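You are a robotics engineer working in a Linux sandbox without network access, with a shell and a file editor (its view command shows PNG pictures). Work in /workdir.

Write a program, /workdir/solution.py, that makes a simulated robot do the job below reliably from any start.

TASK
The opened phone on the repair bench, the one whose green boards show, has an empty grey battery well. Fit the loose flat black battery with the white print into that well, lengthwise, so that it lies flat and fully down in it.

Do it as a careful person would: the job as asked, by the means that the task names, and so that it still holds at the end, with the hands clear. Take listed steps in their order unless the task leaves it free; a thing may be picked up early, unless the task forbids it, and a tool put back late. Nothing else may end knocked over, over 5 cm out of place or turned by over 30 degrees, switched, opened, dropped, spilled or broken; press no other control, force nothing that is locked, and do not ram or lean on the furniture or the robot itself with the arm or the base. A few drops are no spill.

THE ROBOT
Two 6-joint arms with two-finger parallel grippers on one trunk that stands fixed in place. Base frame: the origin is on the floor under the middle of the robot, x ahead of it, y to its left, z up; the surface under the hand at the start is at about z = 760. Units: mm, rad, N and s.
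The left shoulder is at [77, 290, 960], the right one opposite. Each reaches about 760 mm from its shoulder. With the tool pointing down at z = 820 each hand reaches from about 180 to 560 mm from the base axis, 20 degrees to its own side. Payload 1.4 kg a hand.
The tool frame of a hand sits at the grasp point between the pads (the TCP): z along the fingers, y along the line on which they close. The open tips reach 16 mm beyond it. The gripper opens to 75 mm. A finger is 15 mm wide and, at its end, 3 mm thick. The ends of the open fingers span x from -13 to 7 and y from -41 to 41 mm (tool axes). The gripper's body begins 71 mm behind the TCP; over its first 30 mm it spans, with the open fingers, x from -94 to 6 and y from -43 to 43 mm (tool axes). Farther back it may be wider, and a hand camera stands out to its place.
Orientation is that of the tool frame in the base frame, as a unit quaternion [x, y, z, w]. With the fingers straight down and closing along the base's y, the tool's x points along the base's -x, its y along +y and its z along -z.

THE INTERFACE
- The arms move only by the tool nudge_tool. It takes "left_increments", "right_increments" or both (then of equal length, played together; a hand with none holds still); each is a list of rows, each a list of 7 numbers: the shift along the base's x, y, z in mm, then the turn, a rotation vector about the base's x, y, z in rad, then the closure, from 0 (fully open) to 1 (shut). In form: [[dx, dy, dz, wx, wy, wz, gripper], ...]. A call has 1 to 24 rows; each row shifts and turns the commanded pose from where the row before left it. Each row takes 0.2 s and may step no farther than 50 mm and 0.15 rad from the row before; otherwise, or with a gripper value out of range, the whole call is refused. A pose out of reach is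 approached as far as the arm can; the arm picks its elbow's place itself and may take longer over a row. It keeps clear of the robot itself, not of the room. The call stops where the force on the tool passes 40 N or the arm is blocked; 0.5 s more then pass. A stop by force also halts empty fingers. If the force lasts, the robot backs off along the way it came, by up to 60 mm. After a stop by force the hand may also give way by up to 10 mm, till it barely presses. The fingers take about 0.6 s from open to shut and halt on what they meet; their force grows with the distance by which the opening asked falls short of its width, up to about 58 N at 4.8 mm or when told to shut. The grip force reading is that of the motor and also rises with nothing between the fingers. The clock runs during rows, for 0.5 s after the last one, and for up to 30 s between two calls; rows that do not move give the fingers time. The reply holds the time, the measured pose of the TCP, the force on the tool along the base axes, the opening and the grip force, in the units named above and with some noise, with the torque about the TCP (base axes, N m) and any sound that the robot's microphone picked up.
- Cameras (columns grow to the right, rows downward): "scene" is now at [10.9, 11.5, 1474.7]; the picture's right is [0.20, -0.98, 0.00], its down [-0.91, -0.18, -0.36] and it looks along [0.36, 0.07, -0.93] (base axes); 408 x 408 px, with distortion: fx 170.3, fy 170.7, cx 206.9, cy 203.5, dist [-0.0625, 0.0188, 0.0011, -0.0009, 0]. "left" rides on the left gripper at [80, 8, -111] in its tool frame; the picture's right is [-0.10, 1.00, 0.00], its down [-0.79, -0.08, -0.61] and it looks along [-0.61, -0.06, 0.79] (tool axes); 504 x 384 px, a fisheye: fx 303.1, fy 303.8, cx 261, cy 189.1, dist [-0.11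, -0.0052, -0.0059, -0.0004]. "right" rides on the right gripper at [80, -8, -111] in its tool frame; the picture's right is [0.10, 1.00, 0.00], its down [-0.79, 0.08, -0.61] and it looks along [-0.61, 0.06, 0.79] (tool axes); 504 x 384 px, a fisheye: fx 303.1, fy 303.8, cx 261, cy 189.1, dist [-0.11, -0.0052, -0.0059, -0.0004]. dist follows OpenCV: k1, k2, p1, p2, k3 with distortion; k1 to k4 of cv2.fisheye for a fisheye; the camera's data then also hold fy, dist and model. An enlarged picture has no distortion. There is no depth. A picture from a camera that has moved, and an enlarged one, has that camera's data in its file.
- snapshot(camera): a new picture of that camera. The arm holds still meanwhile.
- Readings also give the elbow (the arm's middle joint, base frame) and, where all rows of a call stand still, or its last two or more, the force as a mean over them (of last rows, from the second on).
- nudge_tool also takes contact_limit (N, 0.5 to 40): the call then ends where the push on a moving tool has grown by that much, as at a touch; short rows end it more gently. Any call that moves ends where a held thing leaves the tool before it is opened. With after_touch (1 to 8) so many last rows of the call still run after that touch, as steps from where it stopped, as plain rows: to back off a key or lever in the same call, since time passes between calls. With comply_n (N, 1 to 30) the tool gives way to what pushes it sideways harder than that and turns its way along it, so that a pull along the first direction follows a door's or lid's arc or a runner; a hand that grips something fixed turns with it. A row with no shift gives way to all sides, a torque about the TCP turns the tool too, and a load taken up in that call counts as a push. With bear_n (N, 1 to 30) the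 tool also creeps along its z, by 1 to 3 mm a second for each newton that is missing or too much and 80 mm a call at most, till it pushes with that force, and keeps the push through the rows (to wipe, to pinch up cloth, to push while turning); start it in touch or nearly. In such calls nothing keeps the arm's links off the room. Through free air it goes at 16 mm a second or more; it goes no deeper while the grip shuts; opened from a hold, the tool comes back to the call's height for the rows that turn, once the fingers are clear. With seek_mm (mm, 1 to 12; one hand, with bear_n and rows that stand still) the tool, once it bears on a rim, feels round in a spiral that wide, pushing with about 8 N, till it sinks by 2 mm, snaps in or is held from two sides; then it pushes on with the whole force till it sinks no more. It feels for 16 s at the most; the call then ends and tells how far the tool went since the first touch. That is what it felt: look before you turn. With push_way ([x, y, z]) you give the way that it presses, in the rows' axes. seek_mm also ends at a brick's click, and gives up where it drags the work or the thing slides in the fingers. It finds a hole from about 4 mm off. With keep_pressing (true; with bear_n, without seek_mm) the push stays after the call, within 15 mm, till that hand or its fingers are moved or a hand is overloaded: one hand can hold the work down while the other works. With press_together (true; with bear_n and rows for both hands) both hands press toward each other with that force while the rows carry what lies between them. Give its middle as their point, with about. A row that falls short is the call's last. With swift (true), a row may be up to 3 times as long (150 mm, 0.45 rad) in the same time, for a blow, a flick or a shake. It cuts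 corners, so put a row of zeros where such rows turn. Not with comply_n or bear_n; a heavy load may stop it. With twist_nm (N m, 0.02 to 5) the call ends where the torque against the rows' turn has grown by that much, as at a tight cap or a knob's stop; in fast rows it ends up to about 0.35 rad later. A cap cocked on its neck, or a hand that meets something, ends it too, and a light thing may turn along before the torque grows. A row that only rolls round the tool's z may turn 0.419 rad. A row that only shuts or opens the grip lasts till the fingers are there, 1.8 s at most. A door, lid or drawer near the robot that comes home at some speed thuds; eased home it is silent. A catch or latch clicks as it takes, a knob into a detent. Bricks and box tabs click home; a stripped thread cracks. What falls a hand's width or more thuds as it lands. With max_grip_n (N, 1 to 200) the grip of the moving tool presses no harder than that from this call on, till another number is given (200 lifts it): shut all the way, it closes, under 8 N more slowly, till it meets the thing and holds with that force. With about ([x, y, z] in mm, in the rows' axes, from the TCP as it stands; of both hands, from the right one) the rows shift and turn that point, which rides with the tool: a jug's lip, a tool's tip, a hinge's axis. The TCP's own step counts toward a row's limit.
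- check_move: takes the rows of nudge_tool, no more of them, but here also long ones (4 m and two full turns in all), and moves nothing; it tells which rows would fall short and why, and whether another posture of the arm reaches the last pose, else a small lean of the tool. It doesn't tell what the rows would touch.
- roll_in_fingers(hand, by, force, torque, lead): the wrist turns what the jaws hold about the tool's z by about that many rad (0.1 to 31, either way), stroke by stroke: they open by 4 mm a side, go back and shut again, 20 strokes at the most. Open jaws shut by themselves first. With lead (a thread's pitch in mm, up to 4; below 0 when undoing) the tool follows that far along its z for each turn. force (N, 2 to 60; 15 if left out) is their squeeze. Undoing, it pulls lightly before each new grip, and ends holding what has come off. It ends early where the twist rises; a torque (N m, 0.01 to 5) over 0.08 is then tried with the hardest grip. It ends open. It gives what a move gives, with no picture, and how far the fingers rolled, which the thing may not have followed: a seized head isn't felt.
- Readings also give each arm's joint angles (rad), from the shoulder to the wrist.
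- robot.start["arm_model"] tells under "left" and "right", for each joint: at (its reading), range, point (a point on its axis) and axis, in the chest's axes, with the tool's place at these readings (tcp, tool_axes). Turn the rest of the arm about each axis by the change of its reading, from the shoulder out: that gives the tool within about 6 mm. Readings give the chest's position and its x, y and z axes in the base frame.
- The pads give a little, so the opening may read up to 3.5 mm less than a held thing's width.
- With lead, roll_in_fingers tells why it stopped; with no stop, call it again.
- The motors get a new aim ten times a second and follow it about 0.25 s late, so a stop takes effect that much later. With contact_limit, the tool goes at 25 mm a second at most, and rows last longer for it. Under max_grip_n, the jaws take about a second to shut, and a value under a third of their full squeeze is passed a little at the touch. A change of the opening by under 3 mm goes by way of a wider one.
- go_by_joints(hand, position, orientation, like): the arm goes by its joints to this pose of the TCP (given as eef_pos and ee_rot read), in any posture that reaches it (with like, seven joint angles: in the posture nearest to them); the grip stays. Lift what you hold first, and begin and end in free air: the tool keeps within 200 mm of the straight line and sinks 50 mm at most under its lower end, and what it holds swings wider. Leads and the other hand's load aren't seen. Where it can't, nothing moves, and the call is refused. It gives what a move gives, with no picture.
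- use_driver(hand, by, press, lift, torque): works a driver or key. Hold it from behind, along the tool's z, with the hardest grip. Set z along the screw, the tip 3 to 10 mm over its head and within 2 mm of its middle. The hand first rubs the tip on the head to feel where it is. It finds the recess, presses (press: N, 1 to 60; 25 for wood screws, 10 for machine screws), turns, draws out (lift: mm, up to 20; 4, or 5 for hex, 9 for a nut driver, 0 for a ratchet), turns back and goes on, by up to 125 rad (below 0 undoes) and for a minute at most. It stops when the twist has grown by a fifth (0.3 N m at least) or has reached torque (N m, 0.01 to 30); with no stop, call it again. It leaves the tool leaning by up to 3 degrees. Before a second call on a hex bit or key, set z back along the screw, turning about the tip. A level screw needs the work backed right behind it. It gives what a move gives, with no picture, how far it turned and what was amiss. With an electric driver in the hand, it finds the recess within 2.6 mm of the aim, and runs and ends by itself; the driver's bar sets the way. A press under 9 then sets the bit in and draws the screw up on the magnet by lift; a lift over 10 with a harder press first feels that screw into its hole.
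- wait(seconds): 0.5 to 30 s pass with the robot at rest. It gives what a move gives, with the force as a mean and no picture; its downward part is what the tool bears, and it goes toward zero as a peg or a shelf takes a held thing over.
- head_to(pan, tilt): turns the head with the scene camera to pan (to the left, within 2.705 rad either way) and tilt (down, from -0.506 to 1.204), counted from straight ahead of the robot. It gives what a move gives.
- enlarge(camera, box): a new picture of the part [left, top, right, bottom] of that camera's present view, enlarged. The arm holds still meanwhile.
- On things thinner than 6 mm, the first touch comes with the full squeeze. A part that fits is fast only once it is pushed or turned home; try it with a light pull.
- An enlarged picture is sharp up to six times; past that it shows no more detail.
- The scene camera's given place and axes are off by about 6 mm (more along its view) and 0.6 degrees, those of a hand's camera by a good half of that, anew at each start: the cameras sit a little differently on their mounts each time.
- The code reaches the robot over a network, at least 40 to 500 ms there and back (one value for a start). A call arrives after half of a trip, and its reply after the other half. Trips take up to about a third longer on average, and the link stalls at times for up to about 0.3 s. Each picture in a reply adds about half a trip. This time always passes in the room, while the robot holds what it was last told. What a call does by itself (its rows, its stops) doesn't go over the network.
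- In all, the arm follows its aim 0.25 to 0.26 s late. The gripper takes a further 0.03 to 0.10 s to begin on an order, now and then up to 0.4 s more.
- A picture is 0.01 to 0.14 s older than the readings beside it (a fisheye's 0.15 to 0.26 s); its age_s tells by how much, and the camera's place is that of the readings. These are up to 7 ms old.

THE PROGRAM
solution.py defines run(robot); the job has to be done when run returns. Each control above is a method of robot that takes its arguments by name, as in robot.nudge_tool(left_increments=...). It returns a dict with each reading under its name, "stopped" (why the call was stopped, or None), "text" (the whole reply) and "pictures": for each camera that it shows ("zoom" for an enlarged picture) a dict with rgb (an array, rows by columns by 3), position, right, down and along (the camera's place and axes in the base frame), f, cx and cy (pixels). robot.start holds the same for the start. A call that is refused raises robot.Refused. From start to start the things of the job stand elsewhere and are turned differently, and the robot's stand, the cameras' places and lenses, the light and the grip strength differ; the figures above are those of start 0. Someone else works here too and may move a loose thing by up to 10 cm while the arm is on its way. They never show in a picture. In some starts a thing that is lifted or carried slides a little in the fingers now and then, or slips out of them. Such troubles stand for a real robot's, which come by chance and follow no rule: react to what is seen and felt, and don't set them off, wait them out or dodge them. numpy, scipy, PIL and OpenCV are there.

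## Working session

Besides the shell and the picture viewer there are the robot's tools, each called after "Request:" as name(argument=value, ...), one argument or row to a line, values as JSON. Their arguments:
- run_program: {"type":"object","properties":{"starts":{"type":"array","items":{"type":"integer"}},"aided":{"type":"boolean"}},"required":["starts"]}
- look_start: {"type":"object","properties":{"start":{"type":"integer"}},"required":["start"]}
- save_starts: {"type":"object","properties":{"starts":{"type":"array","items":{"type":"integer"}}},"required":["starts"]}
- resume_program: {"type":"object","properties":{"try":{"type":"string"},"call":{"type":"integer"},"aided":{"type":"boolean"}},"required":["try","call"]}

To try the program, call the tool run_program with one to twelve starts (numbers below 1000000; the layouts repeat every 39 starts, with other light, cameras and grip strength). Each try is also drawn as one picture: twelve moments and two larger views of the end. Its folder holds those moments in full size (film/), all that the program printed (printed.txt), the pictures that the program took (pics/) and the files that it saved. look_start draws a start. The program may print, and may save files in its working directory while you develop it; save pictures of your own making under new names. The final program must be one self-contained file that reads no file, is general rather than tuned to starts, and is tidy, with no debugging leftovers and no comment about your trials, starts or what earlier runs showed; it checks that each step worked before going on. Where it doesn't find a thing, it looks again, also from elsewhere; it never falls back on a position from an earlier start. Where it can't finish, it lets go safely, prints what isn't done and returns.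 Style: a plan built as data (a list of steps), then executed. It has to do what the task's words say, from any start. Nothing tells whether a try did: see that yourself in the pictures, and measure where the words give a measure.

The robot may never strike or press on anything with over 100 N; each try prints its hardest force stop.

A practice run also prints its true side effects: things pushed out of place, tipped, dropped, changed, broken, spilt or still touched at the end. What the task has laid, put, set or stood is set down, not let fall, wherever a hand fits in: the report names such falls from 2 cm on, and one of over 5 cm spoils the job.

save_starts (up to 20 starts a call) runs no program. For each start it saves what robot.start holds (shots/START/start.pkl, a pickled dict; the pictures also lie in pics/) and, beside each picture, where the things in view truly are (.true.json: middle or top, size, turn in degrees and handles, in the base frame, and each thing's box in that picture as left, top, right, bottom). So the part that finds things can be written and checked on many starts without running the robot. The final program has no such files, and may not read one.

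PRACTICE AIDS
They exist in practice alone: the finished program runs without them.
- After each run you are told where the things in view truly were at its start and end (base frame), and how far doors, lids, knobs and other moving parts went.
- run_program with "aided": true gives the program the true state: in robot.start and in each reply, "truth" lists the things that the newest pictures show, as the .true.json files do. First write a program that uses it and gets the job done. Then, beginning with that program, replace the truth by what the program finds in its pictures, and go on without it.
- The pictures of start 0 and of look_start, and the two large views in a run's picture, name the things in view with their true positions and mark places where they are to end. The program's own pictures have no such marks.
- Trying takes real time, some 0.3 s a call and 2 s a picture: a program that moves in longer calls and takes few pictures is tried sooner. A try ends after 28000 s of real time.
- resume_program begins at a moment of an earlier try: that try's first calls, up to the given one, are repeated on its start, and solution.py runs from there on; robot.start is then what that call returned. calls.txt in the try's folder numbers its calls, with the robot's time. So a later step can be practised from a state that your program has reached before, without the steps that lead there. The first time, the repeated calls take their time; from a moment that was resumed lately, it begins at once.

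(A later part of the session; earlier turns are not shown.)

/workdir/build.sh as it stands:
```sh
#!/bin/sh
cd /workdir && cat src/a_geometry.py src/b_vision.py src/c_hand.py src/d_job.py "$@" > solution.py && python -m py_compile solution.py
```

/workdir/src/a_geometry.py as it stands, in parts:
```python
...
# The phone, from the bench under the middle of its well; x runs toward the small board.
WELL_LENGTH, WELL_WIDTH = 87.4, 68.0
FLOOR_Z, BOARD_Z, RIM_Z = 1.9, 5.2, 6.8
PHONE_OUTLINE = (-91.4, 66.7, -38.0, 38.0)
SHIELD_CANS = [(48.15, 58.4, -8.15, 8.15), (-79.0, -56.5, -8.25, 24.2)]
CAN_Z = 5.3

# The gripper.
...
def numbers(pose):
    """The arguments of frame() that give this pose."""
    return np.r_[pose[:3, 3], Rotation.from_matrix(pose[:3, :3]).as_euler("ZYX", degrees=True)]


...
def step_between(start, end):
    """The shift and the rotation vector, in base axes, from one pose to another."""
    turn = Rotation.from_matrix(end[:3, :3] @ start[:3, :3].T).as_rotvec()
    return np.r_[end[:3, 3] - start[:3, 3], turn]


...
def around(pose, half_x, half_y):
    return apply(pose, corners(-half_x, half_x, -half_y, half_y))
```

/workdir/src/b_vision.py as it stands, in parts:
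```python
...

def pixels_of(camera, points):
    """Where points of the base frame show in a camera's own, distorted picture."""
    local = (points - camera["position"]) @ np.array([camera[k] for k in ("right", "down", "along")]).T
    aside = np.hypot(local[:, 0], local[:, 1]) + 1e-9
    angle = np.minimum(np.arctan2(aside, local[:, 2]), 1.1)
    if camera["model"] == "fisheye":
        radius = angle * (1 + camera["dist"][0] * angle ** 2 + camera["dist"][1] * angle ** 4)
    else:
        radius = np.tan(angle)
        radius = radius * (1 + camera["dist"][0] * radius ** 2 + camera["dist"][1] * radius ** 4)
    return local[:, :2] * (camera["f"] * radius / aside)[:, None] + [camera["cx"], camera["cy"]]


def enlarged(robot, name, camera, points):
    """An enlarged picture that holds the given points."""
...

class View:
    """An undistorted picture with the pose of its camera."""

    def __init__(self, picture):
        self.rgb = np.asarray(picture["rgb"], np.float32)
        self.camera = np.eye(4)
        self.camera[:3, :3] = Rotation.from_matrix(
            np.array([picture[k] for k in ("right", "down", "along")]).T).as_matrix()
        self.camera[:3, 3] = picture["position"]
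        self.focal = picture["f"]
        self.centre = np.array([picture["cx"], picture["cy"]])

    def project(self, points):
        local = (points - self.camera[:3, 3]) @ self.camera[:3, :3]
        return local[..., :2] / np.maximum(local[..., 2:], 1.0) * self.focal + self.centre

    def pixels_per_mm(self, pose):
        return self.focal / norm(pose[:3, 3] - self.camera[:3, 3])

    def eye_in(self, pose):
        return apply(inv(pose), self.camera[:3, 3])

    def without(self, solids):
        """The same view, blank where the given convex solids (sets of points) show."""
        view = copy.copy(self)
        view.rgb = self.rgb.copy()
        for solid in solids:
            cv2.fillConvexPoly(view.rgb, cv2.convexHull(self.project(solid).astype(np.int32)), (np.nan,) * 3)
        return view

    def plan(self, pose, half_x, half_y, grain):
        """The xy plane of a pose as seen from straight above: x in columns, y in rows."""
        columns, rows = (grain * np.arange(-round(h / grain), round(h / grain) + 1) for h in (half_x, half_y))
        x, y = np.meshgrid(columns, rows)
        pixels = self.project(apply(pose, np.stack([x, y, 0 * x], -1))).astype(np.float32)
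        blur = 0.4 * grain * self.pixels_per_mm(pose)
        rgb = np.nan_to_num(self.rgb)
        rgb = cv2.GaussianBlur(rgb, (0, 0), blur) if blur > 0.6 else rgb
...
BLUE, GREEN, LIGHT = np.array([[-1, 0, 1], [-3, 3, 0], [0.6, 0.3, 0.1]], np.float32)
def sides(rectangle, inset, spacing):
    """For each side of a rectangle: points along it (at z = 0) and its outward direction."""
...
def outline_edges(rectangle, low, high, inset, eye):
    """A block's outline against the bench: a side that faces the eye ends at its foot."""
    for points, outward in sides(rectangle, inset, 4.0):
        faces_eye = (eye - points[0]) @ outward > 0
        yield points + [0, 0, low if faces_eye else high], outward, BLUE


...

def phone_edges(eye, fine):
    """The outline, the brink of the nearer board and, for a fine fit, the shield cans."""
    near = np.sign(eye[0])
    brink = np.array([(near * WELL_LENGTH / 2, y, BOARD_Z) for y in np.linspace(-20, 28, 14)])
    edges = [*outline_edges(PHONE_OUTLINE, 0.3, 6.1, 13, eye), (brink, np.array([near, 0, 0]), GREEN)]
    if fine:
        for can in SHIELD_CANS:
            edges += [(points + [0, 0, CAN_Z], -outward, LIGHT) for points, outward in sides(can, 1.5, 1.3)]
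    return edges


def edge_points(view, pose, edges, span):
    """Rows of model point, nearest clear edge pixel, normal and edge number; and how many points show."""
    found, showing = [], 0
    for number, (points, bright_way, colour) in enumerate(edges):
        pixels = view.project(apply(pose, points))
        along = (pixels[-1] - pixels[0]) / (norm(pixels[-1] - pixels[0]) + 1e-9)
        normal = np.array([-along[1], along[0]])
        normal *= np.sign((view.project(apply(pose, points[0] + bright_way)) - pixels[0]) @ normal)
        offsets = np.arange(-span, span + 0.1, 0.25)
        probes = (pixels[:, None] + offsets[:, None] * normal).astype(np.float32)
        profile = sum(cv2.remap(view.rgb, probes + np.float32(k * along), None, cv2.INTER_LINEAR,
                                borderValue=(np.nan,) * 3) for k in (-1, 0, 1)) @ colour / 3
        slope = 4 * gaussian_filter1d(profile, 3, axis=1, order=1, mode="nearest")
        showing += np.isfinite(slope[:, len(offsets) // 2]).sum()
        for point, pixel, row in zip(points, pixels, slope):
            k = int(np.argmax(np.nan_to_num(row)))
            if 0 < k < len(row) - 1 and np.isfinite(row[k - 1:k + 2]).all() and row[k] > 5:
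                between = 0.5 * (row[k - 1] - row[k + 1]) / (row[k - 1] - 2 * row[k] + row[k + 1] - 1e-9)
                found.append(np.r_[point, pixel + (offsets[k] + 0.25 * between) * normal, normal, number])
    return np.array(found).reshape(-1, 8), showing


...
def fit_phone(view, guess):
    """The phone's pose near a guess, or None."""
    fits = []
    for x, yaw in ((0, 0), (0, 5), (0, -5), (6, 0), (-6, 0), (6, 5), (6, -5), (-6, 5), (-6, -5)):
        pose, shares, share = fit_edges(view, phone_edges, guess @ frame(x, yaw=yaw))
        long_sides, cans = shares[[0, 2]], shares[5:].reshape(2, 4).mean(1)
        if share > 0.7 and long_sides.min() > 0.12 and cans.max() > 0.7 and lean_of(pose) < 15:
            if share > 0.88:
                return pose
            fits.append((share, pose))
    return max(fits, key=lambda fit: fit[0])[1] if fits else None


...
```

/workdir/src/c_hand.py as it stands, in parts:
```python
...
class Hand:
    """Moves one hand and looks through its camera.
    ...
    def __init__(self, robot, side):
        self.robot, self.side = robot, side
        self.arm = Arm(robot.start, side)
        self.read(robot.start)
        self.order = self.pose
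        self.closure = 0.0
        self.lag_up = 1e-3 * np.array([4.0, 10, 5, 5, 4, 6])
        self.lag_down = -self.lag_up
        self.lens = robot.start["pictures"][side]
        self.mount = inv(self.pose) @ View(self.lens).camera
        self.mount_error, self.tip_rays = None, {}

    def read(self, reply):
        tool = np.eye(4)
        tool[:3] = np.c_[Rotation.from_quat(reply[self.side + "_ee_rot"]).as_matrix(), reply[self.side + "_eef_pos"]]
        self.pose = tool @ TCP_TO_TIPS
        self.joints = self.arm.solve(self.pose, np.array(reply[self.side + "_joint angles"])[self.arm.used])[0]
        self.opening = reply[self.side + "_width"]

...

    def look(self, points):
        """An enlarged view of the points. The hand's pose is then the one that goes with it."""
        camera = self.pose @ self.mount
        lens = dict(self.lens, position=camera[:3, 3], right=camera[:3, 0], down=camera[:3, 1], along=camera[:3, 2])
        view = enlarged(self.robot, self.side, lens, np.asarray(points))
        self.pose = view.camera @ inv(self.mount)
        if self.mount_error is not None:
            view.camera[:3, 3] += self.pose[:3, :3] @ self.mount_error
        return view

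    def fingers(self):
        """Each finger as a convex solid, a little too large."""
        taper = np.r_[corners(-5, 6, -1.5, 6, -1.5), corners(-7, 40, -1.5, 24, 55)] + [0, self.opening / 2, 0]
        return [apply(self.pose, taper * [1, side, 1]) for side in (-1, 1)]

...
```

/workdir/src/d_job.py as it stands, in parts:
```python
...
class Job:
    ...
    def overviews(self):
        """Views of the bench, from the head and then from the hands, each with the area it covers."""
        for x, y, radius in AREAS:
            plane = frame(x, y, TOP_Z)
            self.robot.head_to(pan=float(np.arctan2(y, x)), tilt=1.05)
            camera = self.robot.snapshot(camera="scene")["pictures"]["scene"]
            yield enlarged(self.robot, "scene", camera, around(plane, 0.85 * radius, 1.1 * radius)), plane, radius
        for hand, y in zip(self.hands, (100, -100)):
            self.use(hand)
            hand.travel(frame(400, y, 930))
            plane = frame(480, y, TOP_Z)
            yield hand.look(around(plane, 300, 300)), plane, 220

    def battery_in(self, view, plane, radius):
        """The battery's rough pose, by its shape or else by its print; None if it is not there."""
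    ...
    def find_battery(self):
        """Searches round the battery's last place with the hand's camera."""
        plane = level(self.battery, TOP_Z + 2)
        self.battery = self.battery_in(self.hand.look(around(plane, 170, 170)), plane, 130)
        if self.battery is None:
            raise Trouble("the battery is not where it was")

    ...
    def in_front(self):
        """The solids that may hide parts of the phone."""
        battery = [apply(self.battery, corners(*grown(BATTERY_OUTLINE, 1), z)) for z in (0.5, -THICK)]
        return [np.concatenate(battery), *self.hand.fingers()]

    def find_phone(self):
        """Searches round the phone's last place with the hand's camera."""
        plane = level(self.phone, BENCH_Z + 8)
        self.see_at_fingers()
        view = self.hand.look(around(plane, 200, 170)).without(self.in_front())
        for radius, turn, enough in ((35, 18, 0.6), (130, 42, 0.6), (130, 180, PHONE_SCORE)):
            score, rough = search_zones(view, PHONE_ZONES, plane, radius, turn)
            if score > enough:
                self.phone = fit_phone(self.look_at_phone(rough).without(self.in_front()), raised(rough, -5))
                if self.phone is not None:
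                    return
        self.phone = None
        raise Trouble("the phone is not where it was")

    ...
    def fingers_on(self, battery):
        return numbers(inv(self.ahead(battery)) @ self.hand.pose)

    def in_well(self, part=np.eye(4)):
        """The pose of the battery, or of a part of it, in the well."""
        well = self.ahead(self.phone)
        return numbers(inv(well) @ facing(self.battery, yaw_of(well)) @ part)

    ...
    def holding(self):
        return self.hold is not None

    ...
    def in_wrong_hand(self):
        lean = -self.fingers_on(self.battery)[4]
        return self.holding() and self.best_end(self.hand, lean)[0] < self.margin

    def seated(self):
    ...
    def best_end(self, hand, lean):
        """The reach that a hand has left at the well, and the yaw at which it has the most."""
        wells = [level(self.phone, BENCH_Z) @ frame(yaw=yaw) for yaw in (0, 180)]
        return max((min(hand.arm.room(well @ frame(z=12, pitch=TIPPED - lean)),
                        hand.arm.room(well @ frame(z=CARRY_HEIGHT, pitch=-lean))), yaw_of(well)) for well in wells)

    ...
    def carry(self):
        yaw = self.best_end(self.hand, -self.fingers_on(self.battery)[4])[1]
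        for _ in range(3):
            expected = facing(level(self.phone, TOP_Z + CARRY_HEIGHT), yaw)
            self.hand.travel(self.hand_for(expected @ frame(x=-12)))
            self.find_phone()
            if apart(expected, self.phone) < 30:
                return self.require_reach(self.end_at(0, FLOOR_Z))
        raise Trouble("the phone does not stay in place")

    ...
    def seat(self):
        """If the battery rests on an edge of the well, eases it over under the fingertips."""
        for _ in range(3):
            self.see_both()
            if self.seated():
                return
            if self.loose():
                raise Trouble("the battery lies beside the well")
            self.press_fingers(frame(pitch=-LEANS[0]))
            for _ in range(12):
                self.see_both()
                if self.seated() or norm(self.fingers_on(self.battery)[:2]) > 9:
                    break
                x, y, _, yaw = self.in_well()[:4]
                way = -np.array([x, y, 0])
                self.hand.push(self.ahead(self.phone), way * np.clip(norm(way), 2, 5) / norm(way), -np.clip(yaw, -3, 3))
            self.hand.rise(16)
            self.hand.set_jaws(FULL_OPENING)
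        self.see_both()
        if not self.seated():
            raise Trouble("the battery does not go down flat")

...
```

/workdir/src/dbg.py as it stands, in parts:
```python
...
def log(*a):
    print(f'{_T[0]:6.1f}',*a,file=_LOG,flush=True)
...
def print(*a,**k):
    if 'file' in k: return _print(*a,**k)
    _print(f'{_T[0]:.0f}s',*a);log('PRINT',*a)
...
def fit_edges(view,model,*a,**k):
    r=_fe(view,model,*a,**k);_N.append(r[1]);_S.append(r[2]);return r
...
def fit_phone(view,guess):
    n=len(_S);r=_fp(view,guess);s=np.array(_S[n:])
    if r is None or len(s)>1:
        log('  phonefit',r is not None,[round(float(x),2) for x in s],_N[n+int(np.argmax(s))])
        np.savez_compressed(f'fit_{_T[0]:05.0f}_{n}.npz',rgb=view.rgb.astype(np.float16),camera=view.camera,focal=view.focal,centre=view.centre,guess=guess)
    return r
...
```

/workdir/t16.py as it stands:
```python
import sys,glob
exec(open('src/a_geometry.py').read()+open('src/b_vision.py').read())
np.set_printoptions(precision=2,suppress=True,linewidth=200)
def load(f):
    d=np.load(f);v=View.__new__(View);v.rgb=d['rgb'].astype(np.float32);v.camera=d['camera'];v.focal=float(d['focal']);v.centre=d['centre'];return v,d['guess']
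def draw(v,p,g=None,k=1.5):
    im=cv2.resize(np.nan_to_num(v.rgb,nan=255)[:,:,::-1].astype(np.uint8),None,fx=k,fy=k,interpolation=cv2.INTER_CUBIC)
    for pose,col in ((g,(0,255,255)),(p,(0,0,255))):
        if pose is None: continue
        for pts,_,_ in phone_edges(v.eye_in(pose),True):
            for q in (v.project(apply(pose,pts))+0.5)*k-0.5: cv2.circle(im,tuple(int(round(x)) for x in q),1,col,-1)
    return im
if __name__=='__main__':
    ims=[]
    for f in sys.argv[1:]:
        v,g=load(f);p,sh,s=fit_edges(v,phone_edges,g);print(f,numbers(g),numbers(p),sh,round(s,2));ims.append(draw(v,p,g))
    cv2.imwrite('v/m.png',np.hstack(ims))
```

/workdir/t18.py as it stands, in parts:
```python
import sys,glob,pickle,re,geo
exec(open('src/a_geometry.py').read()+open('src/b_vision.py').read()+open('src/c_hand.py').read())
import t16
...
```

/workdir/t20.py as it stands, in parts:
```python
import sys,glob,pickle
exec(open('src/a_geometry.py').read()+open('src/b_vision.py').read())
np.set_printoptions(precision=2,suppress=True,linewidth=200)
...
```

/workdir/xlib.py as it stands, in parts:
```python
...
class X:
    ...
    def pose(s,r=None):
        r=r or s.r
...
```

```bash
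cd /workdir && python - <<'E'
import re
def sub(f,a,b,n=1):
    s=open(f).read();assert s.count(a)>=1,(f,a);assert n==0 or s.count(a)==n,(f,a,s.count(a));open(f,'w').write(s.replace(a,b))
A,B,C,D='src/a_geometry.py','src/b_vision.py','src/c_hand.py','src/d_job.py'
sub(A,'''FLOOR_Z, BOARD_Z, RIM_Z = 1.9, 5.2, 6.8
PHONE_OUTLINE = (-91.4, 66.7, -38.0, 38.0)
SHIELD_CANS = [(48.15, 58.4, -8.15, 8.15), (-79.0, -56.5, -8.25, 24.2)]
CAN_Z = 5.3
''','''FLOOR_Z, BOARD_Z, CAN_Z, BRIM_Z = 1.9, 5.3, 5.55, 6.1
PHONE_OUTLINE = (-91.5, 66.6, -37.75, 37.75)
SHIELD_CANS = [(48.05, 58.25, -8.15, 8.1), (-78.6, -56.25, -8.2, 24.1)]
''')
sub(A,'WELL_LENGTH, WELL_WIDTH = 87.4, 68.0','WELL_LENGTH = 87.4')
s=open(B).read()
i=s.index('def pixels_of');j=s.index('    def pixels_per_mm')
s=s[:i]+'''class View:
    """A picture with its camera's pose and lens."""

    def __init__(self, picture):
        self.rgb = np.asarray(picture["rgb"], np.float32)
        self.camera = np.eye(4)
        self.camera[:3, :3] = Rotation.from_matrix(
            np.array([picture[k] for k in ("right", "down", "along")]).T).as_matrix()
        self.camera[:3, 3] = picture["position"]
        self.focal = picture["f"]
        self.centre = np.array([picture["cx"], picture["cy"]])
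        self.model, self.distortion = picture.get("model"), picture.get("dist")

    def project(self, points):
        local = (points - self.camera[:3, 3]) @ self.camera[:3, :3]
        if self.distortion is None:
            return local[..., :2] / np.maximum(local[..., 2:], 1.0) * self.focal + self.centre
        aside = norm(local[..., :2], axis=-1, keepdims=True) + 1e-9
        angle = np.minimum(np.arctan2(aside, local[..., 2:]), 1.15)
        radius, terms = (angle, self.distortion) if self.model == "fisheye" else (np.tan(angle), self.distortion[:2])
        radius = radius * np.polyval([*terms[::-1], 1], radius ** 2) + (angle >= 1.15)
        return local[..., :2] / aside * radius * self.focal + self.centre

    def box_round(self, points):
        """The part of the picture that holds the points: left, top, right and bottom."""
        pixels, size = self.project(points), np.array(self.rgb.shape[1::-1])
        low = np.clip(pixels.min(0), 0, size - 40)
        return [int(v) for v in (*low, *np.clip(pixels.max(0), low + 40, size))]

'''+s[j:]
i=s.index('def phone_edges');j=s.index('def edge_points')
s=s[:i]+'''def phone_edges(eye, fine):
    """The long sides, the far end and the boards' brinks; then the shield cans or, to begin with, the near end."""
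    outline = list(outline_edges(PHONE_OUTLINE, 0.3, BRIM_Z, 13, eye))
    near = 1 if eye[0] > 0 else -1
    brinks = [(np.array([(end * WELL_LENGTH / 2, y, BOARD_Z) for y in np.linspace(-20, 28, 14)]),
               np.array([end, 0, 0]), GREEN) for end in (near, -near)]
    edges = [outline[0], outline[2], outline[2 + near], brinks[0]]
    if not fine:
        return [*edges, outline[2 - near]]
    cans = [(points + [0, 0, CAN_Z], -outward, LIGHT) for can in SHIELD_CANS for points, outward in sides(can, 1.5, 1.3)]
    return [*edges, brinks[1], *cans]


'''+s[j:]
open(B,'w').write(s)
sub(B,'long_sides, cans = shares[[0, 2]], shares[5:].reshape(2, 4).mean(1)','long_sides, cans = shares[:2], shares[-8:].reshape(2, 4).mean(1)')
sub(B,'cans.max() > 0.7','cans.max() > 0.65')
s=open(C).read()
i=s.index('    def look(');j=s.index('    def fingers(')
s=s[:i]+'''    def look(self, points=None):
        """An enlarged view of the points, or else the whole view.

        A picture is older than its readings, so one taken while the arm still moves is taken anew.
        """
        for _ in range(4):
            before = self.pose
            if points is None:
                view = View(self.robot.snapshot(camera=self.side)["pictures"][self.side])
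            else:
                self.lens.camera = self.pose @ self.mount
                view = View(self.robot.enlarge(camera=self.side, box=self.lens.box_round(points))["pictures"]["zoom"])
            self.pose = view.camera @ inv(self.mount)
            if norm(step_between(before, self.pose)[:3]) < 0.7:
                break
            self.read(self.robot.wait(seconds=0.5))
        if self.mount_error is not None:
            view.camera[:3, 3] += self.pose[:3, :3] @ self.mount_error
        return view

'''+s[j:]
open(C,'w').write(s)
sub(C,'''        self.lens = robot.start["pictures"][side]
        self.mount = inv(self.pose) @ View(self.lens).camera
''','''        self.lens = View(robot.start["pictures"][side])
        self.mount = inv(self.pose) @ self.lens.camera
''')
sub(D,'''            camera = self.robot.snapshot(camera="scene")["pictures"]["scene"]
            yield enlarged(self.robot, "scene", camera, around(plane, 0.85 * radius, 1.1 * radius)), plane, radius
''','''            whole = View(self.robot.snapshot(camera="scene")["pictures"]["scene"])
            box = whole.box_round(around(plane, 0.85 * radius, 1.1 * radius))
            yield View(self.robot.enlarge(camera="scene", box=box)["pictures"]["zoom"]), plane, radius
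''')
sub(D,'yield hand.look(around(plane, 300, 300)), plane, 220','yield hand.look(), plane, 220')
sub(D,'self.battery_in(self.hand.look(around(plane, 170, 170)), plane, 130)','self.battery_in(self.hand.look(), plane, 130)')
sub(D,'view = self.hand.look(around(plane, 200, 170)).without(self.in_front())','view = self.hand.look().without(self.in_front())')
sub(D,'''        lean = -self.fingers_on(self.battery)[4]
        return self.holding() and self.best_end(self.hand, lean)[0] < self.margin
''','''        return self.holding() and self.best_end(self.hand, self.lean())[0] < self.margin
''')
sub(D,'''    def in_well(self''','''    def lean(self):
        return -self.fingers_on(self.battery)[4]

    def in_well(self''')
sub(D,'''        lean = -self.fingers_on(self.battery)[4]
        places''','''        lean = self.lean()
        places''')
sub(D,'self.best_end(self.hand, -self.fingers_on(self.battery)[4])[1]','self.best_end(self.hand, self.lean())[1]')
sub(D,'way * np.clip(norm(way), 2, 5) / norm(way)','way * np.clip(norm(way), 2, 5) / (norm(way) + 1e-9)')
E
grep -n "RIM_Z\|WELL_WIDTH\|enlarged\|pixels_of" src/[abcd]_*.py; python - <<'E'
import pickle
s=pickle.load(open('/workdir/shots/5/start.pkl','rb'))
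for k,p in s['pictures'].items(): print(k,{a:(b if a!='rgb' else b.shape) for a,b in p.items()})
E
```

```text
src/a_geometry.py:27:FLOOR_Z, BOARD_Z, CAN_Z, BRIM_Z = 1.9, 5.3, 5.55, 6.1
src/b_vision.py:198:    outline = list(outline_edges(PHONE_OUTLINE, 0.3, BRIM_Z, 13, eye))
src/c_hand.py:173:        """An enlarged view of the points, or else the whole view.
scene {'position': array([  37.4,    1.7, 1501.6]), 'right': array([ 0.0204, -0.9998,  0.    ]), 'down': array([-0.7343, -0.015 , -0.6787]), 'along': array([ 0.6785,  0.0138, -0.7344]), 'f': 177.1, 'cx': 206.9, 'cy': 203.5, 'fy': 177.6, 'dist': array([-0.0625,  0.0188,  0.0011, -0.0009,  0.    ]), 'model': 'radial', 'age_s': 0.073, 'rgb': (408, 408, 3)}
right {'position': array([ 227.2, -137.7, 1113. ]), 'right': array([-0.0995,  0.9951,  0.0049]), 'down': array([0.7868, 0.0756, 0.6126]), 'along': array([ 0.6091,  0.0648, -0.7904]), 'f': 303.1, 'cx': 261.0, 'cy': 189.1, 'fy': 303.8, 'dist': array([-0.11  , -0.0052, -0.0059, -0.0004]), 'model': 'fisheye', 'age_s': 0.246, 'rgb': (384, 504, 3)}
left {'position': array([ 247.5,  226.2, 1064.8]), 'right': array([0.0995, 0.9951, 0.0062]), 'down': array([ 0.7957, -0.0833,  0.5999]), 'along': array([ 0.5975, -0.0547, -0.8   ]), 'f': 303.1, 'cx': 261.0, 'cy': 189.1, 'fy': 303.8, 'dist': array([-0.11  , -0.0052, -0.0059, -0.0004]), 'model': 'fisheye', 'age_s': 0.219, 'rgb': (384, 504, 3)}
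```

```bash
cd /workdir && cat >> src/dbg.py <<'E'
_look=Hand.look
def _lk(self,points=None):
    t=_T[0];b=self.pose;v=_look(self,points);d=norm(step_between(b,self.pose)[:3])
    if d>0.5: log('  drift',round(d,1),'waited',round(_T[0]-t,1),self.joints.round(2).tolist())
    return v
Hand.look=_lk
E
sed -i "s/v.centre=d\['centre'\];return/v.centre=d['centre'];v.distortion=None;return/" t16.py
python - <<'E'
import glob,t16
from t16 import *
for f in sorted(glob.glob('runs/014_start5/*.npz'))[::2]+glob.glob('runs/014_start3/*.npz'):
    v,g=load(f);p=fit_phone(v,g);q,sh,s=fit_edges(v,phone_edges,g);print(f,None if p is None else numbers(p),sh,round(s,2))
E
./build.sh src/dbg.py
```

```text
runs/014_start5/fit_00038_13.npz [412.58 106.37 751.25 132.07  -3.68   0.24] [0.74 0.31 0.   1.   0.   1.   1.   1.   1.   0.   0.   0.   0.  ] 1.0
runs/014_start5/fit_00098_25.npz [412.62 106.2  751.23 132.03  -3.59   0.21] [0.72 0.31 0.   1.   0.   1.   1.   1.   1.   0.   0.   0.   0.  ] 1.0
runs/014_start5/fit_00164_46.npz [412.65 106.4  751.19 132.08  -3.63   0.21] [0.74 0.31 0.   1.   0.   1.   1.   1.   1.   0.   0.   0.   0.  ] 1.0
runs/014_start5/fit_00226_68.npz [412.   106.16 751.32 132.    -3.68   0.23] [0.64 0.23 0.   1.   0.   1.   1.   1.   1.   0.   0.   0.   0.  ] 1.0
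runs/014_start5/fit_00287_89.npz [410.14 108.89 751.52 131.38  -3.64   0.3 ] [0.72 0.31 0.   1.   0.   1.   1.   1.   1.   0.   0.   0.   0.  ] 1.0
runs/014_start5/fit_00386_115.npz [407.28 111.98 751.4  131.06  -3.61   0.35] [0.69 0.28 0.   1.   0.   1.   1.   1.   1.   0.   0.   0.   0.  ] 1.0
runs/014_start5/fit_00442_136.npz [403.22 117.16 754.15 129.94  -3.81   0.84] [0.62 0.21 0.   1.   0.   1.   1.   1.   1.   0.   0.   0.   0.  ] 1.0
runs/014_start3/fit_00068_9.npz [368.85  76.59 763.4  134.9   -1.4   -2.48] [0.15 0.18 1.   1.   0.   1.   1.   1.   1.   0.   0.   0.   0.  ] 1.0
```

Request:
run_program(
  starts=[1,4,5,10,18,25,28,34],
  aided=true,
)

```text
start 1: the program ran to its end; ended at 158 s after 96 calls; force stops 0; side effects: none; picture: runs/016_start1/film.png
truly, at the start (base frame, mm): fitted battery middle [510.0, -70.0, 762.0], turned -27.0 degrees; phone battery well top [373.0, 136.0, 762.0], turned 135.0 degrees; opened phone middle [382.0, 127.0, 763.0], turned 135.0 degrees; steel parts dish middle [481.0, 233.0, 768.0], turned 135.0 degrees; flux tin lid middle [343.0, 385.0, 776.0], turned 135.0 degrees; flux tin middle [343.0, 385.0, 768.0], turned 135.0 degrees; straight tweezers leg middle [537.0, 279.0, 764.0], turned to -0.0 degrees (shut 0.0, open 2.0); straight tweezers middle [529.0, 287.0, 761.0], turned 133.0 degrees; yellow screen cloth middle [582.0, 140.0, 761.0]; nylon spudger middle [429.0, 387.0, 762.0], turned 137.0 degrees; SIM card tray middle [509.0, 366.0, 764.0], turned 136.0 degrees; opening pick middle [449.0, 434.0, 763.0], turned -175.0 degrees; SIM card tray middle [532.0, 378.0, 764.0], turned 138.0 degrees; SIM card tray middle [551.0, 392.0, 764.0], turned 124.0 degrees; opening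 pick middle [495.0, 438.0, 763.0], turned 135.0 degrees; speaker module middle [394.0, 486.0, 765.0], turned 125.0 degrees
truly, at the end (base frame, mm): fitted battery middle [374.0, 135.0, 764.0], turned -45.0 degrees; phone battery well top [373.0, 136.0, 762.0], turned 135.0 degrees; flux tin lid middle [343.0, 385.0, 776.0], turned 135.0 degrees; flux tin middle [343.0, 385.0, 768.0], turned 135.0 degrees; glass dish middle [247.0, 516.0, 775.0], turned 135.0 degrees; nylon spudger middle [429.0, 387.0, 762.0], turned 137.0 degrees; speaker module middle [394.0, 486.0, 765.0], turned 125.0 degrees; suction cup middle [350.0, 558.0, 781.0], turned 165.0 degrees; opening pick middle [449.0, 434.0, 763.0], turned -175.0 degrees; camera module middle [421.0, 501.0, 765.0], turned 155.0 degrees; battery tester middle [159.0, 583.0, 767.0], turned 135.0 degrees; opening pick middle [495.0, 438.0, 763.0], turned 135.0 degrees; SIM card tray middle [509.0, 366.0, 764.0], turned 136.0 degrees; green bottle cap middle [493.0, 494.0, 766.0], turned 135.0 degrees; steel parts dish middle [481.0, 233.0, 768.0], turned 135.0 degrees; SIM card tray middle [532.0, 378.0, 764.0], turned 138.0 degrees
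truly, parts that move: straight tweezers leg turns from 0 (shut) to 2 (open) degrees: -0 at the start, -0 to -0 on the way, -0 at the end
42s Could not carry the battery over the well: the phone is not where it was.
158s Done: the battery lies flat in the well.

start 4: the program ran to its end; ended at 126 s after 107 calls; force stops 0; side effects: none; picture: runs/016_start4/film.png
truly, at the start (base frame, mm): fitted battery middle [474.0, -37.0, 762.0], turned 44.0 degrees; phone battery well top [409.0, 101.0, 762.0], turned 135.0 degrees; opened phone middle [417.0, 92.0, 763.0], turned 135.0 degrees; flux tin lid middle [378.0, 350.0, 776.0], turned 135.0 degrees; steel parts dish middle [516.0, 198.0, 768.0], turned 135.0 degrees; flux tin middle [378.0, 350.0, 768.0], turned 135.0 degrees; nylon spudger middle [465.0, 351.0, 762.0], turned 137.0 degrees; straight tweezers leg middle [572.0, 243.0, 764.0], turned to -0.0 degrees (shut 0.0, open 2.0); straight tweezers middle [564.0, 252.0, 761.0], turned 133.0 degrees; SIM card tray middle [544.0, 331.0, 764.0], turned 136.0 degrees; yellow screen cloth middle [618.0, 105.0, 761.0]; opening pick middle [484.0, 399.0, 763.0], turned -175.0 degrees; SIM card tray middle [567.0, 342.0, 764.0], turned 138.0 degrees; speaker module middle [429.0, 450.0, 765.0], turned 125.0 degrees; glass dish middle [283.0, 481.0, 775.0], turned 135.0 degrees; opening pick middle [531.0, 402.0, 763.0], turned 135.0 degrees
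truly, at the end (base frame, mm): fitted battery middle [409.0, 100.0, 764.0], turned -45.0 degrees; phone battery well top [409.0, 100.0, 762.0], turned 135.0 degrees; glass dish middle [283.0, 481.0, 775.0], turned 135.0 degrees; flux tin lid middle [378.0, 350.0, 776.0], turned 135.0 degrees; flux tin middle [378.0, 350.0, 768.0], turned 135.0 degrees; battery tester middle [194.0, 548.0, 767.0], turned 135.0 degrees; suction cup middle [385.0, 523.0, 781.0], turned 165.0 degrees; speaker module middle [429.0, 450.0, 765.0], turned 125.0 degrees; nylon spudger middle [465.0, 351.0, 762.0], turned 137.0 degrees; battery test button middle [197.0, 594.0, 775.0], slid to -0.0 (shut 0.0, open 2.0); camera module middle [457.0, 466.0, 765.0], turned 155.0 degrees; opening pick middle [484.0, 399.0, 763.0], turned -175.0 degrees; opening pick middle [531.0, 402.0, 763.0], turned 135.0 degrees; green bottle cap middle [528.0, 458.0, 766.0], turned 135.0 degrees; SIM card tray middle [544.0, 331.0, 764.0], turned 136.0 degrees; solder reel middle [71.0, 608.0, 772.0], turned 135.0 degrees
truly, parts that move: straight tweezers leg turns from 0 (shut) to 2 (open) degrees: -0 at the start, -0 to -0 on the way, -0 at the end; battery test button slides from 0 (shut) to 2 (open) mm: -0 at the start, -0 to -0 on the way, -0 at the end
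18s Could not pick up the battery: the battery does not show clearly.
22s While letting go and looking again: the battery is not where it was.
56s Could not pick up the battery: stopped in row 5 (left hand): the held thing left the tool.
126s Done: the battery lies flat in the well.

start 5: the program ran to its end; ended at 73 s after 47 calls; force stops 0; side effects: none; picture: runs/016_start5/film.png
truly, at the start (base frame, mm): fitted battery middle [518.0, -13.0, 762.0], turned 9.0 degrees; phone battery well top [409.0, 101.0, 762.0], turned 135.0 degrees; flux tin lid middle [378.0, 350.0, 776.0], turned 135.0 degrees; flux tin middle [378.0, 350.0, 768.0], turned 135.0 degrees; opened phone middle [417.0, 92.0, 763.0], turned 135.0 degrees; steel parts dish middle [516.0, 198.0, 768.0], turned 135.0 degrees; nylon spudger middle [465.0, 351.0, 762.0], turned 137.0 degrees; opening pick middle [484.0, 399.0, 763.0], turned -175.0 degrees; SIM card tray middle [544.0, 331.0, 764.0], turned 136.0 degrees; straight tweezers leg middle [572.0, 243.0, 764.0], turned to -0.0 degrees (shut 0.0, open 2.0); straight tweezers middle [564.0, 252.0, 761.0], turned 133.0 degrees; speaker module middle [429.0, 450.0, 765.0], turned 125.0 degrees; glass dish middle [283.0, 481.0, 775.0], turned 135.0 degrees; SIM card tray middle [567.0, 342.0, 764.0], turned 138.0 degrees; opening pick middle [531.0, 402.0, 763.0], turned 135.0 degrees; camera module middle [457.0, 466.0, 765.0], turned 155.0 degrees
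truly, at the end (base frame, mm): fitted battery middle [410.0, 101.0, 764.0], turned -45.0 degrees; phone battery well top [408.0, 100.0, 762.0], turned 135.0 degrees; glass dish middle [283.0, 481.0, 775.0], turned 135.0 degrees; flux tin lid middle [378.0, 350.0, 776.0], turned 135.0 degrees; flux tin middle [378.0, 350.0, 768.0], turned 135.0 degrees; battery tester middle [194.0, 548.0, 767.0], turned 135.0 degrees; suction cup middle [385.0, 523.0, 781.0], turned 165.0 degrees; speaker module middle [429.0, 450.0, 765.0], turned 125.0 degrees; nylon spudger middle [465.0, 351.0, 762.0], turned 137.0 degrees; camera module middle [457.0, 466.0, 765.0], turned 155.0 degrees; opening pick middle [484.0, 399.0, 763.0], turned -175.0 degrees; opening pick middle [531.0, 402.0, 763.0], turned 135.0 degrees; green bottle cap middle [528.0, 458.0, 766.0], turned 135.0 degrees; SIM card tray middle [544.0, 331.0, 764.0], turned 136.0 degrees; dark parts pot middle [404.0, 647.0, 778.0], turned 135.0 degrees; white cleaning brush middle [483.0, 607.0, 770.0], turned -117.0 degrees
truly, parts that move: straight tweezers leg turns from 0 (shut) to 2 (open) degrees: -0 at the start, -0 to -0 on the way, -0 at the end; battery test button slides from 0 (shut) to 2 (open) mm: -0 at the start, -0 to -0 on the way, -0 at the end
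72s Done: the battery lies flat in the well.

start 10: the program ran to its end; ended at 324 s after 386 calls; force stops 0; side effects: none; picture: runs/016_start10/film.png
truly, at the start (base frame, mm): fitted battery middle [450.0, -166.0, 762.0], turned 56.0 degrees; phone battery well top [338.0, 101.0, 762.0], turned 135.0 degrees; opened phone middle [346.0, 92.0, 763.0], turned 135.0 degrees; steel parts dish middle [445.0, 198.0, 768.0], turned 135.0 degrees; flux tin lid middle [308.0, 350.0, 776.0], turned 135.0 degrees; straight tweezers leg middle [501.0, 243.0, 764.0], turned to -0.0 degrees (shut 0.0, open 2.0); straight tweezers middle [494.0, 252.0, 761.0], turned 133.0 degrees; flux tin middle [308.0, 350.0, 768.0], turned 135.0 degrees; yellow screen cloth middle [547.0, 105.0, 761.0]; nylon spudger middle [394.0, 351.0, 762.0], turned 137.0 degrees; SIM card tray middle [474.0, 331.0, 764.0], turned 136.0 degrees; SIM card tray middle [496.0, 342.0, 764.0], turned 138.0 degrees; opening pick middle [414.0, 399.0, 763.0], turned -175.0 degrees; inner cover middle [559.0, -219.0, 761.0], turned 135.0 degrees; SIM card tray middle [516.0, 357.0, 764.0], turned 124.0 degrees; opening pick middle [460.0, 402.0, 763.0], turned 135.0 degrees
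truly, at the end (base frame, mm): fitted battery middle [338.0, 98.0, 764.0], turned -45.0 degrees; phone battery well top [337.0, 98.0, 762.0], turned 135.0 degrees; flux tin lid middle [308.0, 350.0, 776.0], turned 135.0 degrees; flux tin middle [308.0, 350.0, 768.0], turned 135.0 degrees; glass dish middle [212.0, 481.0, 775.0], turned 135.0 degrees; speaker module middle [359.0, 450.0, 765.0], turned 125.0 degrees; nylon spudger middle [394.0, 351.0, 762.0], turned 137.0 degrees; suction cup middle [315.0, 523.0, 781.0], turned 165.0 degrees; camera module middle [386.0, 466.0, 765.0], turned 155.0 degrees; opening pick middle [414.0, 399.0, 763.0], turned -175.0 degrees; opening pick middle [460.0, 402.0, 763.0], turned 135.0 degrees; green bottle cap middle [458.0, 458.0, 766.0], turned 135.0 degrees; battery tester middle [124.0, 548.0, 767.0], turned 135.0 degrees; SIM card tray middle [474.0, 331.0, 764.0], turned 136.0 degrees; peg jaw middle [492.0, 436.0, 767.0], turned to -0.0 degrees (shut 0.0, open 24.0); green clamp peg middle [492.0, 441.0, 767.0], turned 177.0 degrees
truly, parts that move: straight tweezers leg turns from 0 (shut) to 2 (open) degrees: -0 at the start, -0 to -0 on the way, -0 at the end; peg jaw turns from 0 (shut) to 24 (open) degrees: -0 at the start, -0 to -0 on the way, -0 at the end
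59s Could not pick up the battery: the fingertips do not show against the bench.
112s Could not pick up the battery: the fingertips do not show against the bench.
166s Could not pick up the battery: the fingertips do not show against the bench.
324s Done: the battery lies flat in the well.

start 18: the program ran to its end; ended at 217 s after 185 calls; force stops 0; side effects: none; picture: runs/016_start18/film.png
truly, at the start (base frame, mm): fitted battery middle [566.0, -97.0, 762.0], turned -36.0 degrees; phone battery well top [338.0, 101.0, 762.0], turned 135.0 degrees; opened phone middle [346.0, 92.0, 763.0], turned 135.0 degrees; steel parts dish middle [445.0, 198.0, 768.0], turned 135.0 degrees; flux tin lid middle [308.0, 350.0, 776.0], turned 135.0 degrees; flux tin middle [308.0, 350.0, 768.0], turned 135.0 degrees; straight tweezers leg middle [501.0, 243.0, 764.0], turned to -0.0 degrees (shut 0.0, open 2.0); straight tweezers middle [494.0, 252.0, 761.0], turned 133.0 degrees; nylon spudger middle [394.0, 351.0, 762.0], turned 137.0 degrees; yellow screen cloth middle [547.0, 105.0, 761.0]; SIM card tray middle [474.0, 331.0, 764.0], turned 136.0 degrees; opening pick middle [414.0, 399.0, 763.0], turned -175.0 degrees; SIM card tray middle [496.0, 342.0, 764.0], turned 138.0 degrees; inner cover middle [559.0, -219.0, 761.0], turned 135.0 degrees; opening pick middle [460.0, 402.0, 763.0], turned 135.0 degrees; speaker module middle [359.0, 450.0, 765.0], turned 125.0 degrees
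truly, at the end (base frame, mm): fitted battery middle [338.0, 100.0, 764.0], turned -44.0 degrees; phone battery well top [338.0, 100.0, 762.0], turned 136.0 degrees; flux tin lid middle [308.0, 350.0, 776.0], turned 135.0 degrees; flux tin middle [308.0, 350.0, 768.0], turned 135.0 degrees; glass dish middle [212.0, 481.0, 775.0], turned 135.0 degrees; speaker module middle [359.0, 450.0, 765.0], turned 125.0 degrees; suction cup middle [315.0, 523.0, 781.0], turned 165.0 degrees; nylon spudger middle [394.0, 351.0, 762.0], turned 137.0 degrees; camera module middle [386.0, 466.0, 765.0], turned 155.0 degrees; opening pick middle [414.0, 399.0, 763.0], turned -175.0 degrees; opening pick middle [460.0, 402.0, 763.0], turned 135.0 degrees; green bottle cap middle [458.0, 458.0, 766.0], turned 135.0 degrees; battery tester middle [124.0, 548.0, 767.0], turned 135.0 degrees; SIM card tray middle [474.0, 331.0, 764.0], turned 136.0 degrees; peg jaw middle [492.0, 436.0, 767.0], turned to -0.0 degrees (shut 0.0, open 24.0); white opening pick middle [470.0, 494.0, 763.0], turned 147.0 degrees
truly, parts that move: straight tweezers leg turns from 0 (shut) to 2 (open) degrees: -0 at the start, -0 to -0 on the way, -0 at the end; peg jaw turns from 0 (shut) to 24 (open) degrees: -0 at the start, -0 to -0 on the way, -0 at the end
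51s Could not pick up the battery: the battery does not show clearly.
217s Done: the battery lies flat in the well.

start 25: the program ran to its end; ended at 216 s after 172 calls; force stops 0; side effects: none; picture: runs/016_start25/film.png
truly, at the start (base frame, mm): fitted battery middle [524.0, -69.0, 762.0], turned -11.0 degrees; phone battery well top [373.0, 65.0, 762.0], turned 135.0 degrees; opened phone middle [382.0, 57.0, 763.0], turned 135.0 degrees; steel parts dish middle [481.0, 163.0, 768.0], turned 135.0 degrees; flux tin lid middle [343.0, 315.0, 776.0], turned 135.0 degrees; flux tin middle [343.0, 315.0, 768.0], turned 135.0 degrees; nylon spudger middle [429.0, 316.0, 762.0], turned 137.0 degrees; straight tweezers leg middle [537.0, 208.0, 764.0], turned to -0.0 degrees (shut 0.0, open 2.0); straight tweezers middle [529.0, 216.0, 761.0], turned 133.0 degrees; inner cover middle [594.0, -255.0, 761.0], turned 135.0 degrees; SIM card tray middle [509.0, 296.0, 764.0], turned 136.0 degrees; opening pick middle [449.0, 363.0, 763.0], turned -175.0 degrees; yellow screen cloth middle [582.0, 70.0, 761.0]; SIM card tray middle [532.0, 307.0, 764.0], turned 138.0 degrees; speaker module middle [394.0, 415.0, 765.0], turned 125.0 degrees; opening pick middle [495.0, 367.0, 763.0], turned 135.0 degrees
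truly, at the end (base frame, mm): fitted battery middle [372.0, 66.0, 764.0], turned 135.0 degrees; phone battery well top [373.0, 65.0, 762.0], turned 135.0 degrees; glass dish middle [247.0, 445.0, 775.0], turned 135.0 degrees; flux tin lid middle [343.0, 315.0, 776.0], turned 135.0 degrees; flux tin middle [343.0, 315.0, 768.0], turned 135.0 degrees; suction cup middle [350.0, 487.0, 781.0], turned 165.0 degrees; speaker module middle [394.0, 415.0, 765.0], turned 125.0 degrees; battery tester middle [159.0, 513.0, 767.0], turned 135.0 degrees; camera module middle [421.0, 431.0, 765.0], turned 155.0 degrees; nylon spudger middle [429.0, 316.0, 762.0], turned 137.0 degrees; opening pick middle [449.0, 363.0, 763.0], turned -175.0 degrees; opening pick middle [495.0, 367.0, 763.0], turned 135.0 degrees; green bottle cap middle [493.0, 423.0, 766.0], turned 135.0 degrees; dark parts pot middle [368.0, 612.0, 778.0], turned 135.0 degrees; white cleaning brush middle [447.0, 571.0, 770.0], turned -117.0 degrees; blue flux brush middle [414.0, 594.0, 766.0], turned 140.0 degrees
truly, parts that move: straight tweezers leg turns from 0 (shut) to 2 (open) degrees: -0 at the start, -0 to -0 on the way, -0 at the end
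55s Could not carry the battery over the well: the phone is not where it was.
216s Done: the battery lies flat in the well.

start 28: the program ran to its end; ended at 190 s after 155 calls; force stops 0; side effects: none; picture: runs/016_start28/film.png
truly, at the start (base frame, mm): fitted battery middle [556.0, -169.0, 762.0], turned -110.0 degrees; phone battery well top [409.0, 30.0, 762.0], turned 135.0 degrees; opened phone middle [417.0, 21.0, 763.0], turned 135.0 degrees; flux tin lid middle [378.0, 279.0, 776.0], turned 135.0 degrees; flux tin middle [378.0, 279.0, 768.0], turned 135.0 degrees; steel parts dish middle [516.0, 127.0, 768.0], turned 135.0 degrees; nylon spudger middle [465.0, 281.0, 762.0], turned 137.0 degrees; straight tweezers leg middle [572.0, 173.0, 764.0], turned to -0.0 degrees (shut 0.0, open 2.0); straight tweezers middle [564.0, 181.0, 761.0], turned 133.0 degrees; glass dish middle [283.0, 410.0, 775.0], turned 135.0 degrees; opening pick middle [484.0, 328.0, 763.0], turned -175.0 degrees; SIM card tray middle [544.0, 260.0, 764.0], turned 136.0 degrees; inner cover middle [629.0, -290.0, 761.0], turned 135.0 degrees; speaker module middle [429.0, 380.0, 765.0], turned 125.0 degrees; yellow screen cloth middle [618.0, 34.0, 761.0]; SIM card tray middle [567.0, 271.0, 764.0], turned 138.0 degrees
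truly, at the end (base frame, mm): fitted battery middle [410.0, 30.0, 764.0], turned 135.0 degrees; phone battery well top [409.0, 30.0, 762.0], turned 135.0 degrees; glass dish middle [283.0, 410.0, 775.0], turned 135.0 degrees; battery tester middle [194.0, 477.0, 767.0], turned 135.0 degrees; flux tin lid middle [378.0, 279.0, 776.0], turned 135.0 degrees; suction cup middle [385.0, 452.0, 781.0], turned 165.0 degrees; battery test button middle [197.0, 523.0, 775.0], slid to -0.0 (shut 0.0, open 2.0); flux tin middle [378.0, 279.0, 768.0], turned 135.0 degrees; speaker module middle [429.0, 380.0, 765.0], turned 125.0 degrees; camera module middle [457.0, 395.0, 765.0], turned 155.0 degrees; nylon spudger middle [465.0, 281.0, 762.0], turned 137.0 degrees; opening pick middle [484.0, 328.0, 763.0], turned -175.0 degrees; dark parts pot middle [404.0, 576.0, 778.0], turned 135.0 degrees; solder reel middle [71.0, 537.0, 772.0], turned 135.0 degrees; blue flux brush middle [449.0, 558.0, 766.0], turned 140.0 degrees; white cleaning brush middle [483.0, 536.0, 770.0], turned -117.0 degrees
truly, parts that move: straight tweezers leg turns from 0 (shut) to 2 (open) degrees: -0 at the start, -0 to -0 on the way, -0 at the end; battery test button slides from 0 (shut) to 2 (open) mm: -0 at the start, -0 to -0 on the way, -0 at the end
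33s Could not pick up the battery: the battery is not where it was.
190s Done: the battery lies flat in the well.

start 34: the program ran to its end; ended at 600 s after 533 calls; force stops 0; side effects: none; picture: runs/016_start34/film.png
truly, at the start (base frame, mm): fitted battery middle [467.0, -180.0, 762.0], turned -144.0 degrees; phone battery well top [409.0, 30.0, 762.0], turned 135.0 degrees; opened phone middle [417.0, 21.0, 763.0], turned 135.0 degrees; flux tin lid middle [378.0, 279.0, 776.0], turned 135.0 degrees; flux tin middle [378.0, 279.0, 768.0], turned 135.0 degrees; steel parts dish middle [516.0, 127.0, 768.0], turned 135.0 degrees; nylon spudger middle [465.0, 281.0, 762.0], turned 137.0 degrees; straight tweezers leg middle [572.0, 173.0, 764.0], turned to -0.0 degrees (shut 0.0, open 2.0); straight tweezers middle [564.0, 181.0, 761.0], turned 133.0 degrees; SIM card tray middle [544.0, 260.0, 764.0], turned 136.0 degrees; opening pick middle [484.0, 328.0, 763.0], turned -175.0 degrees; inner cover middle [629.0, -290.0, 761.0], turned 135.0 degrees; speaker module middle [429.0, 380.0, 765.0], turned 125.0 degrees; SIM card tray middle [567.0, 271.0, 764.0], turned 138.0 degrees; glass dish middle [283.0, 410.0, 775.0], turned 135.0 degrees; yellow screen cloth middle [618.0, 34.0, 761.0]
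truly, at the end (base frame, mm): fitted battery middle [409.0, 33.0, 764.0], turned -45.0 degrees; phone battery well top [410.0, 35.0, 762.0], turned 135.0 degrees; glass dish middle [283.0, 410.0, 775.0], turned 135.0 degrees; battery tester middle [194.0, 477.0, 767.0], turned 135.0 degrees; suction cup middle [385.0, 452.0, 781.0], turned 165.0 degrees; flux tin lid middle [378.0, 279.0, 776.0], turned 135.0 degrees; battery test button middle [197.0, 523.0, 775.0], slid to -0.0 (shut 0.0, open 2.0); flux tin middle [378.0, 279.0, 768.0], turned 135.0 degrees; speaker module middle [429.0, 380.0, 765.0], turned 125.0 degrees; camera module middle [457.0, 395.0, 765.0], turned 155.0 degrees; nylon spudger middle [465.0, 281.0, 762.0], turned 137.0 degrees; dark parts pot middle [404.0, 576.0, 778.0], turned 135.0 degrees; opening pick middle [484.0, 328.0, 763.0], turned -175.0 degrees; solder reel middle [71.0, 537.0, 772.0], turned 135.0 degrees; blue flux brush middle [449.0, 558.0, 766.0], turned 140.0 degrees; white cleaning brush middle [483.0, 536.0, 770.0], turned -117.0 degrees
truly, parts that move: straight tweezers leg turns from 0 (shut) to 2 (open) degrees: -0 at the start, -0 to -0 on the way, -0 at the end; battery test button slides from 0 (shut) to 2 (open) mm: -0 at the start, -0 to -0 on the way, -0 at the end
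57s Could not carry the battery over the well: the phone is not where it was.
121s Could not carry the battery over the well: the phone is not where it was.
197s Could not carry the battery over the well: the phone is not where it was.
256s Could not pick up the battery: stopped in row 5 (right hand): the held thing left the tool.
295s Could not pick up the battery: stopped in row 5 (right hand): the held thing left the tool.
325s Could not carry the battery over the well: stopped in row 8 (right hand): the held thing left the tool.
370s Could not carry the battery over the well: stopped in row 9 (right hand): the held thing left the tool.
600s Done: the battery lies flat in the well.
```

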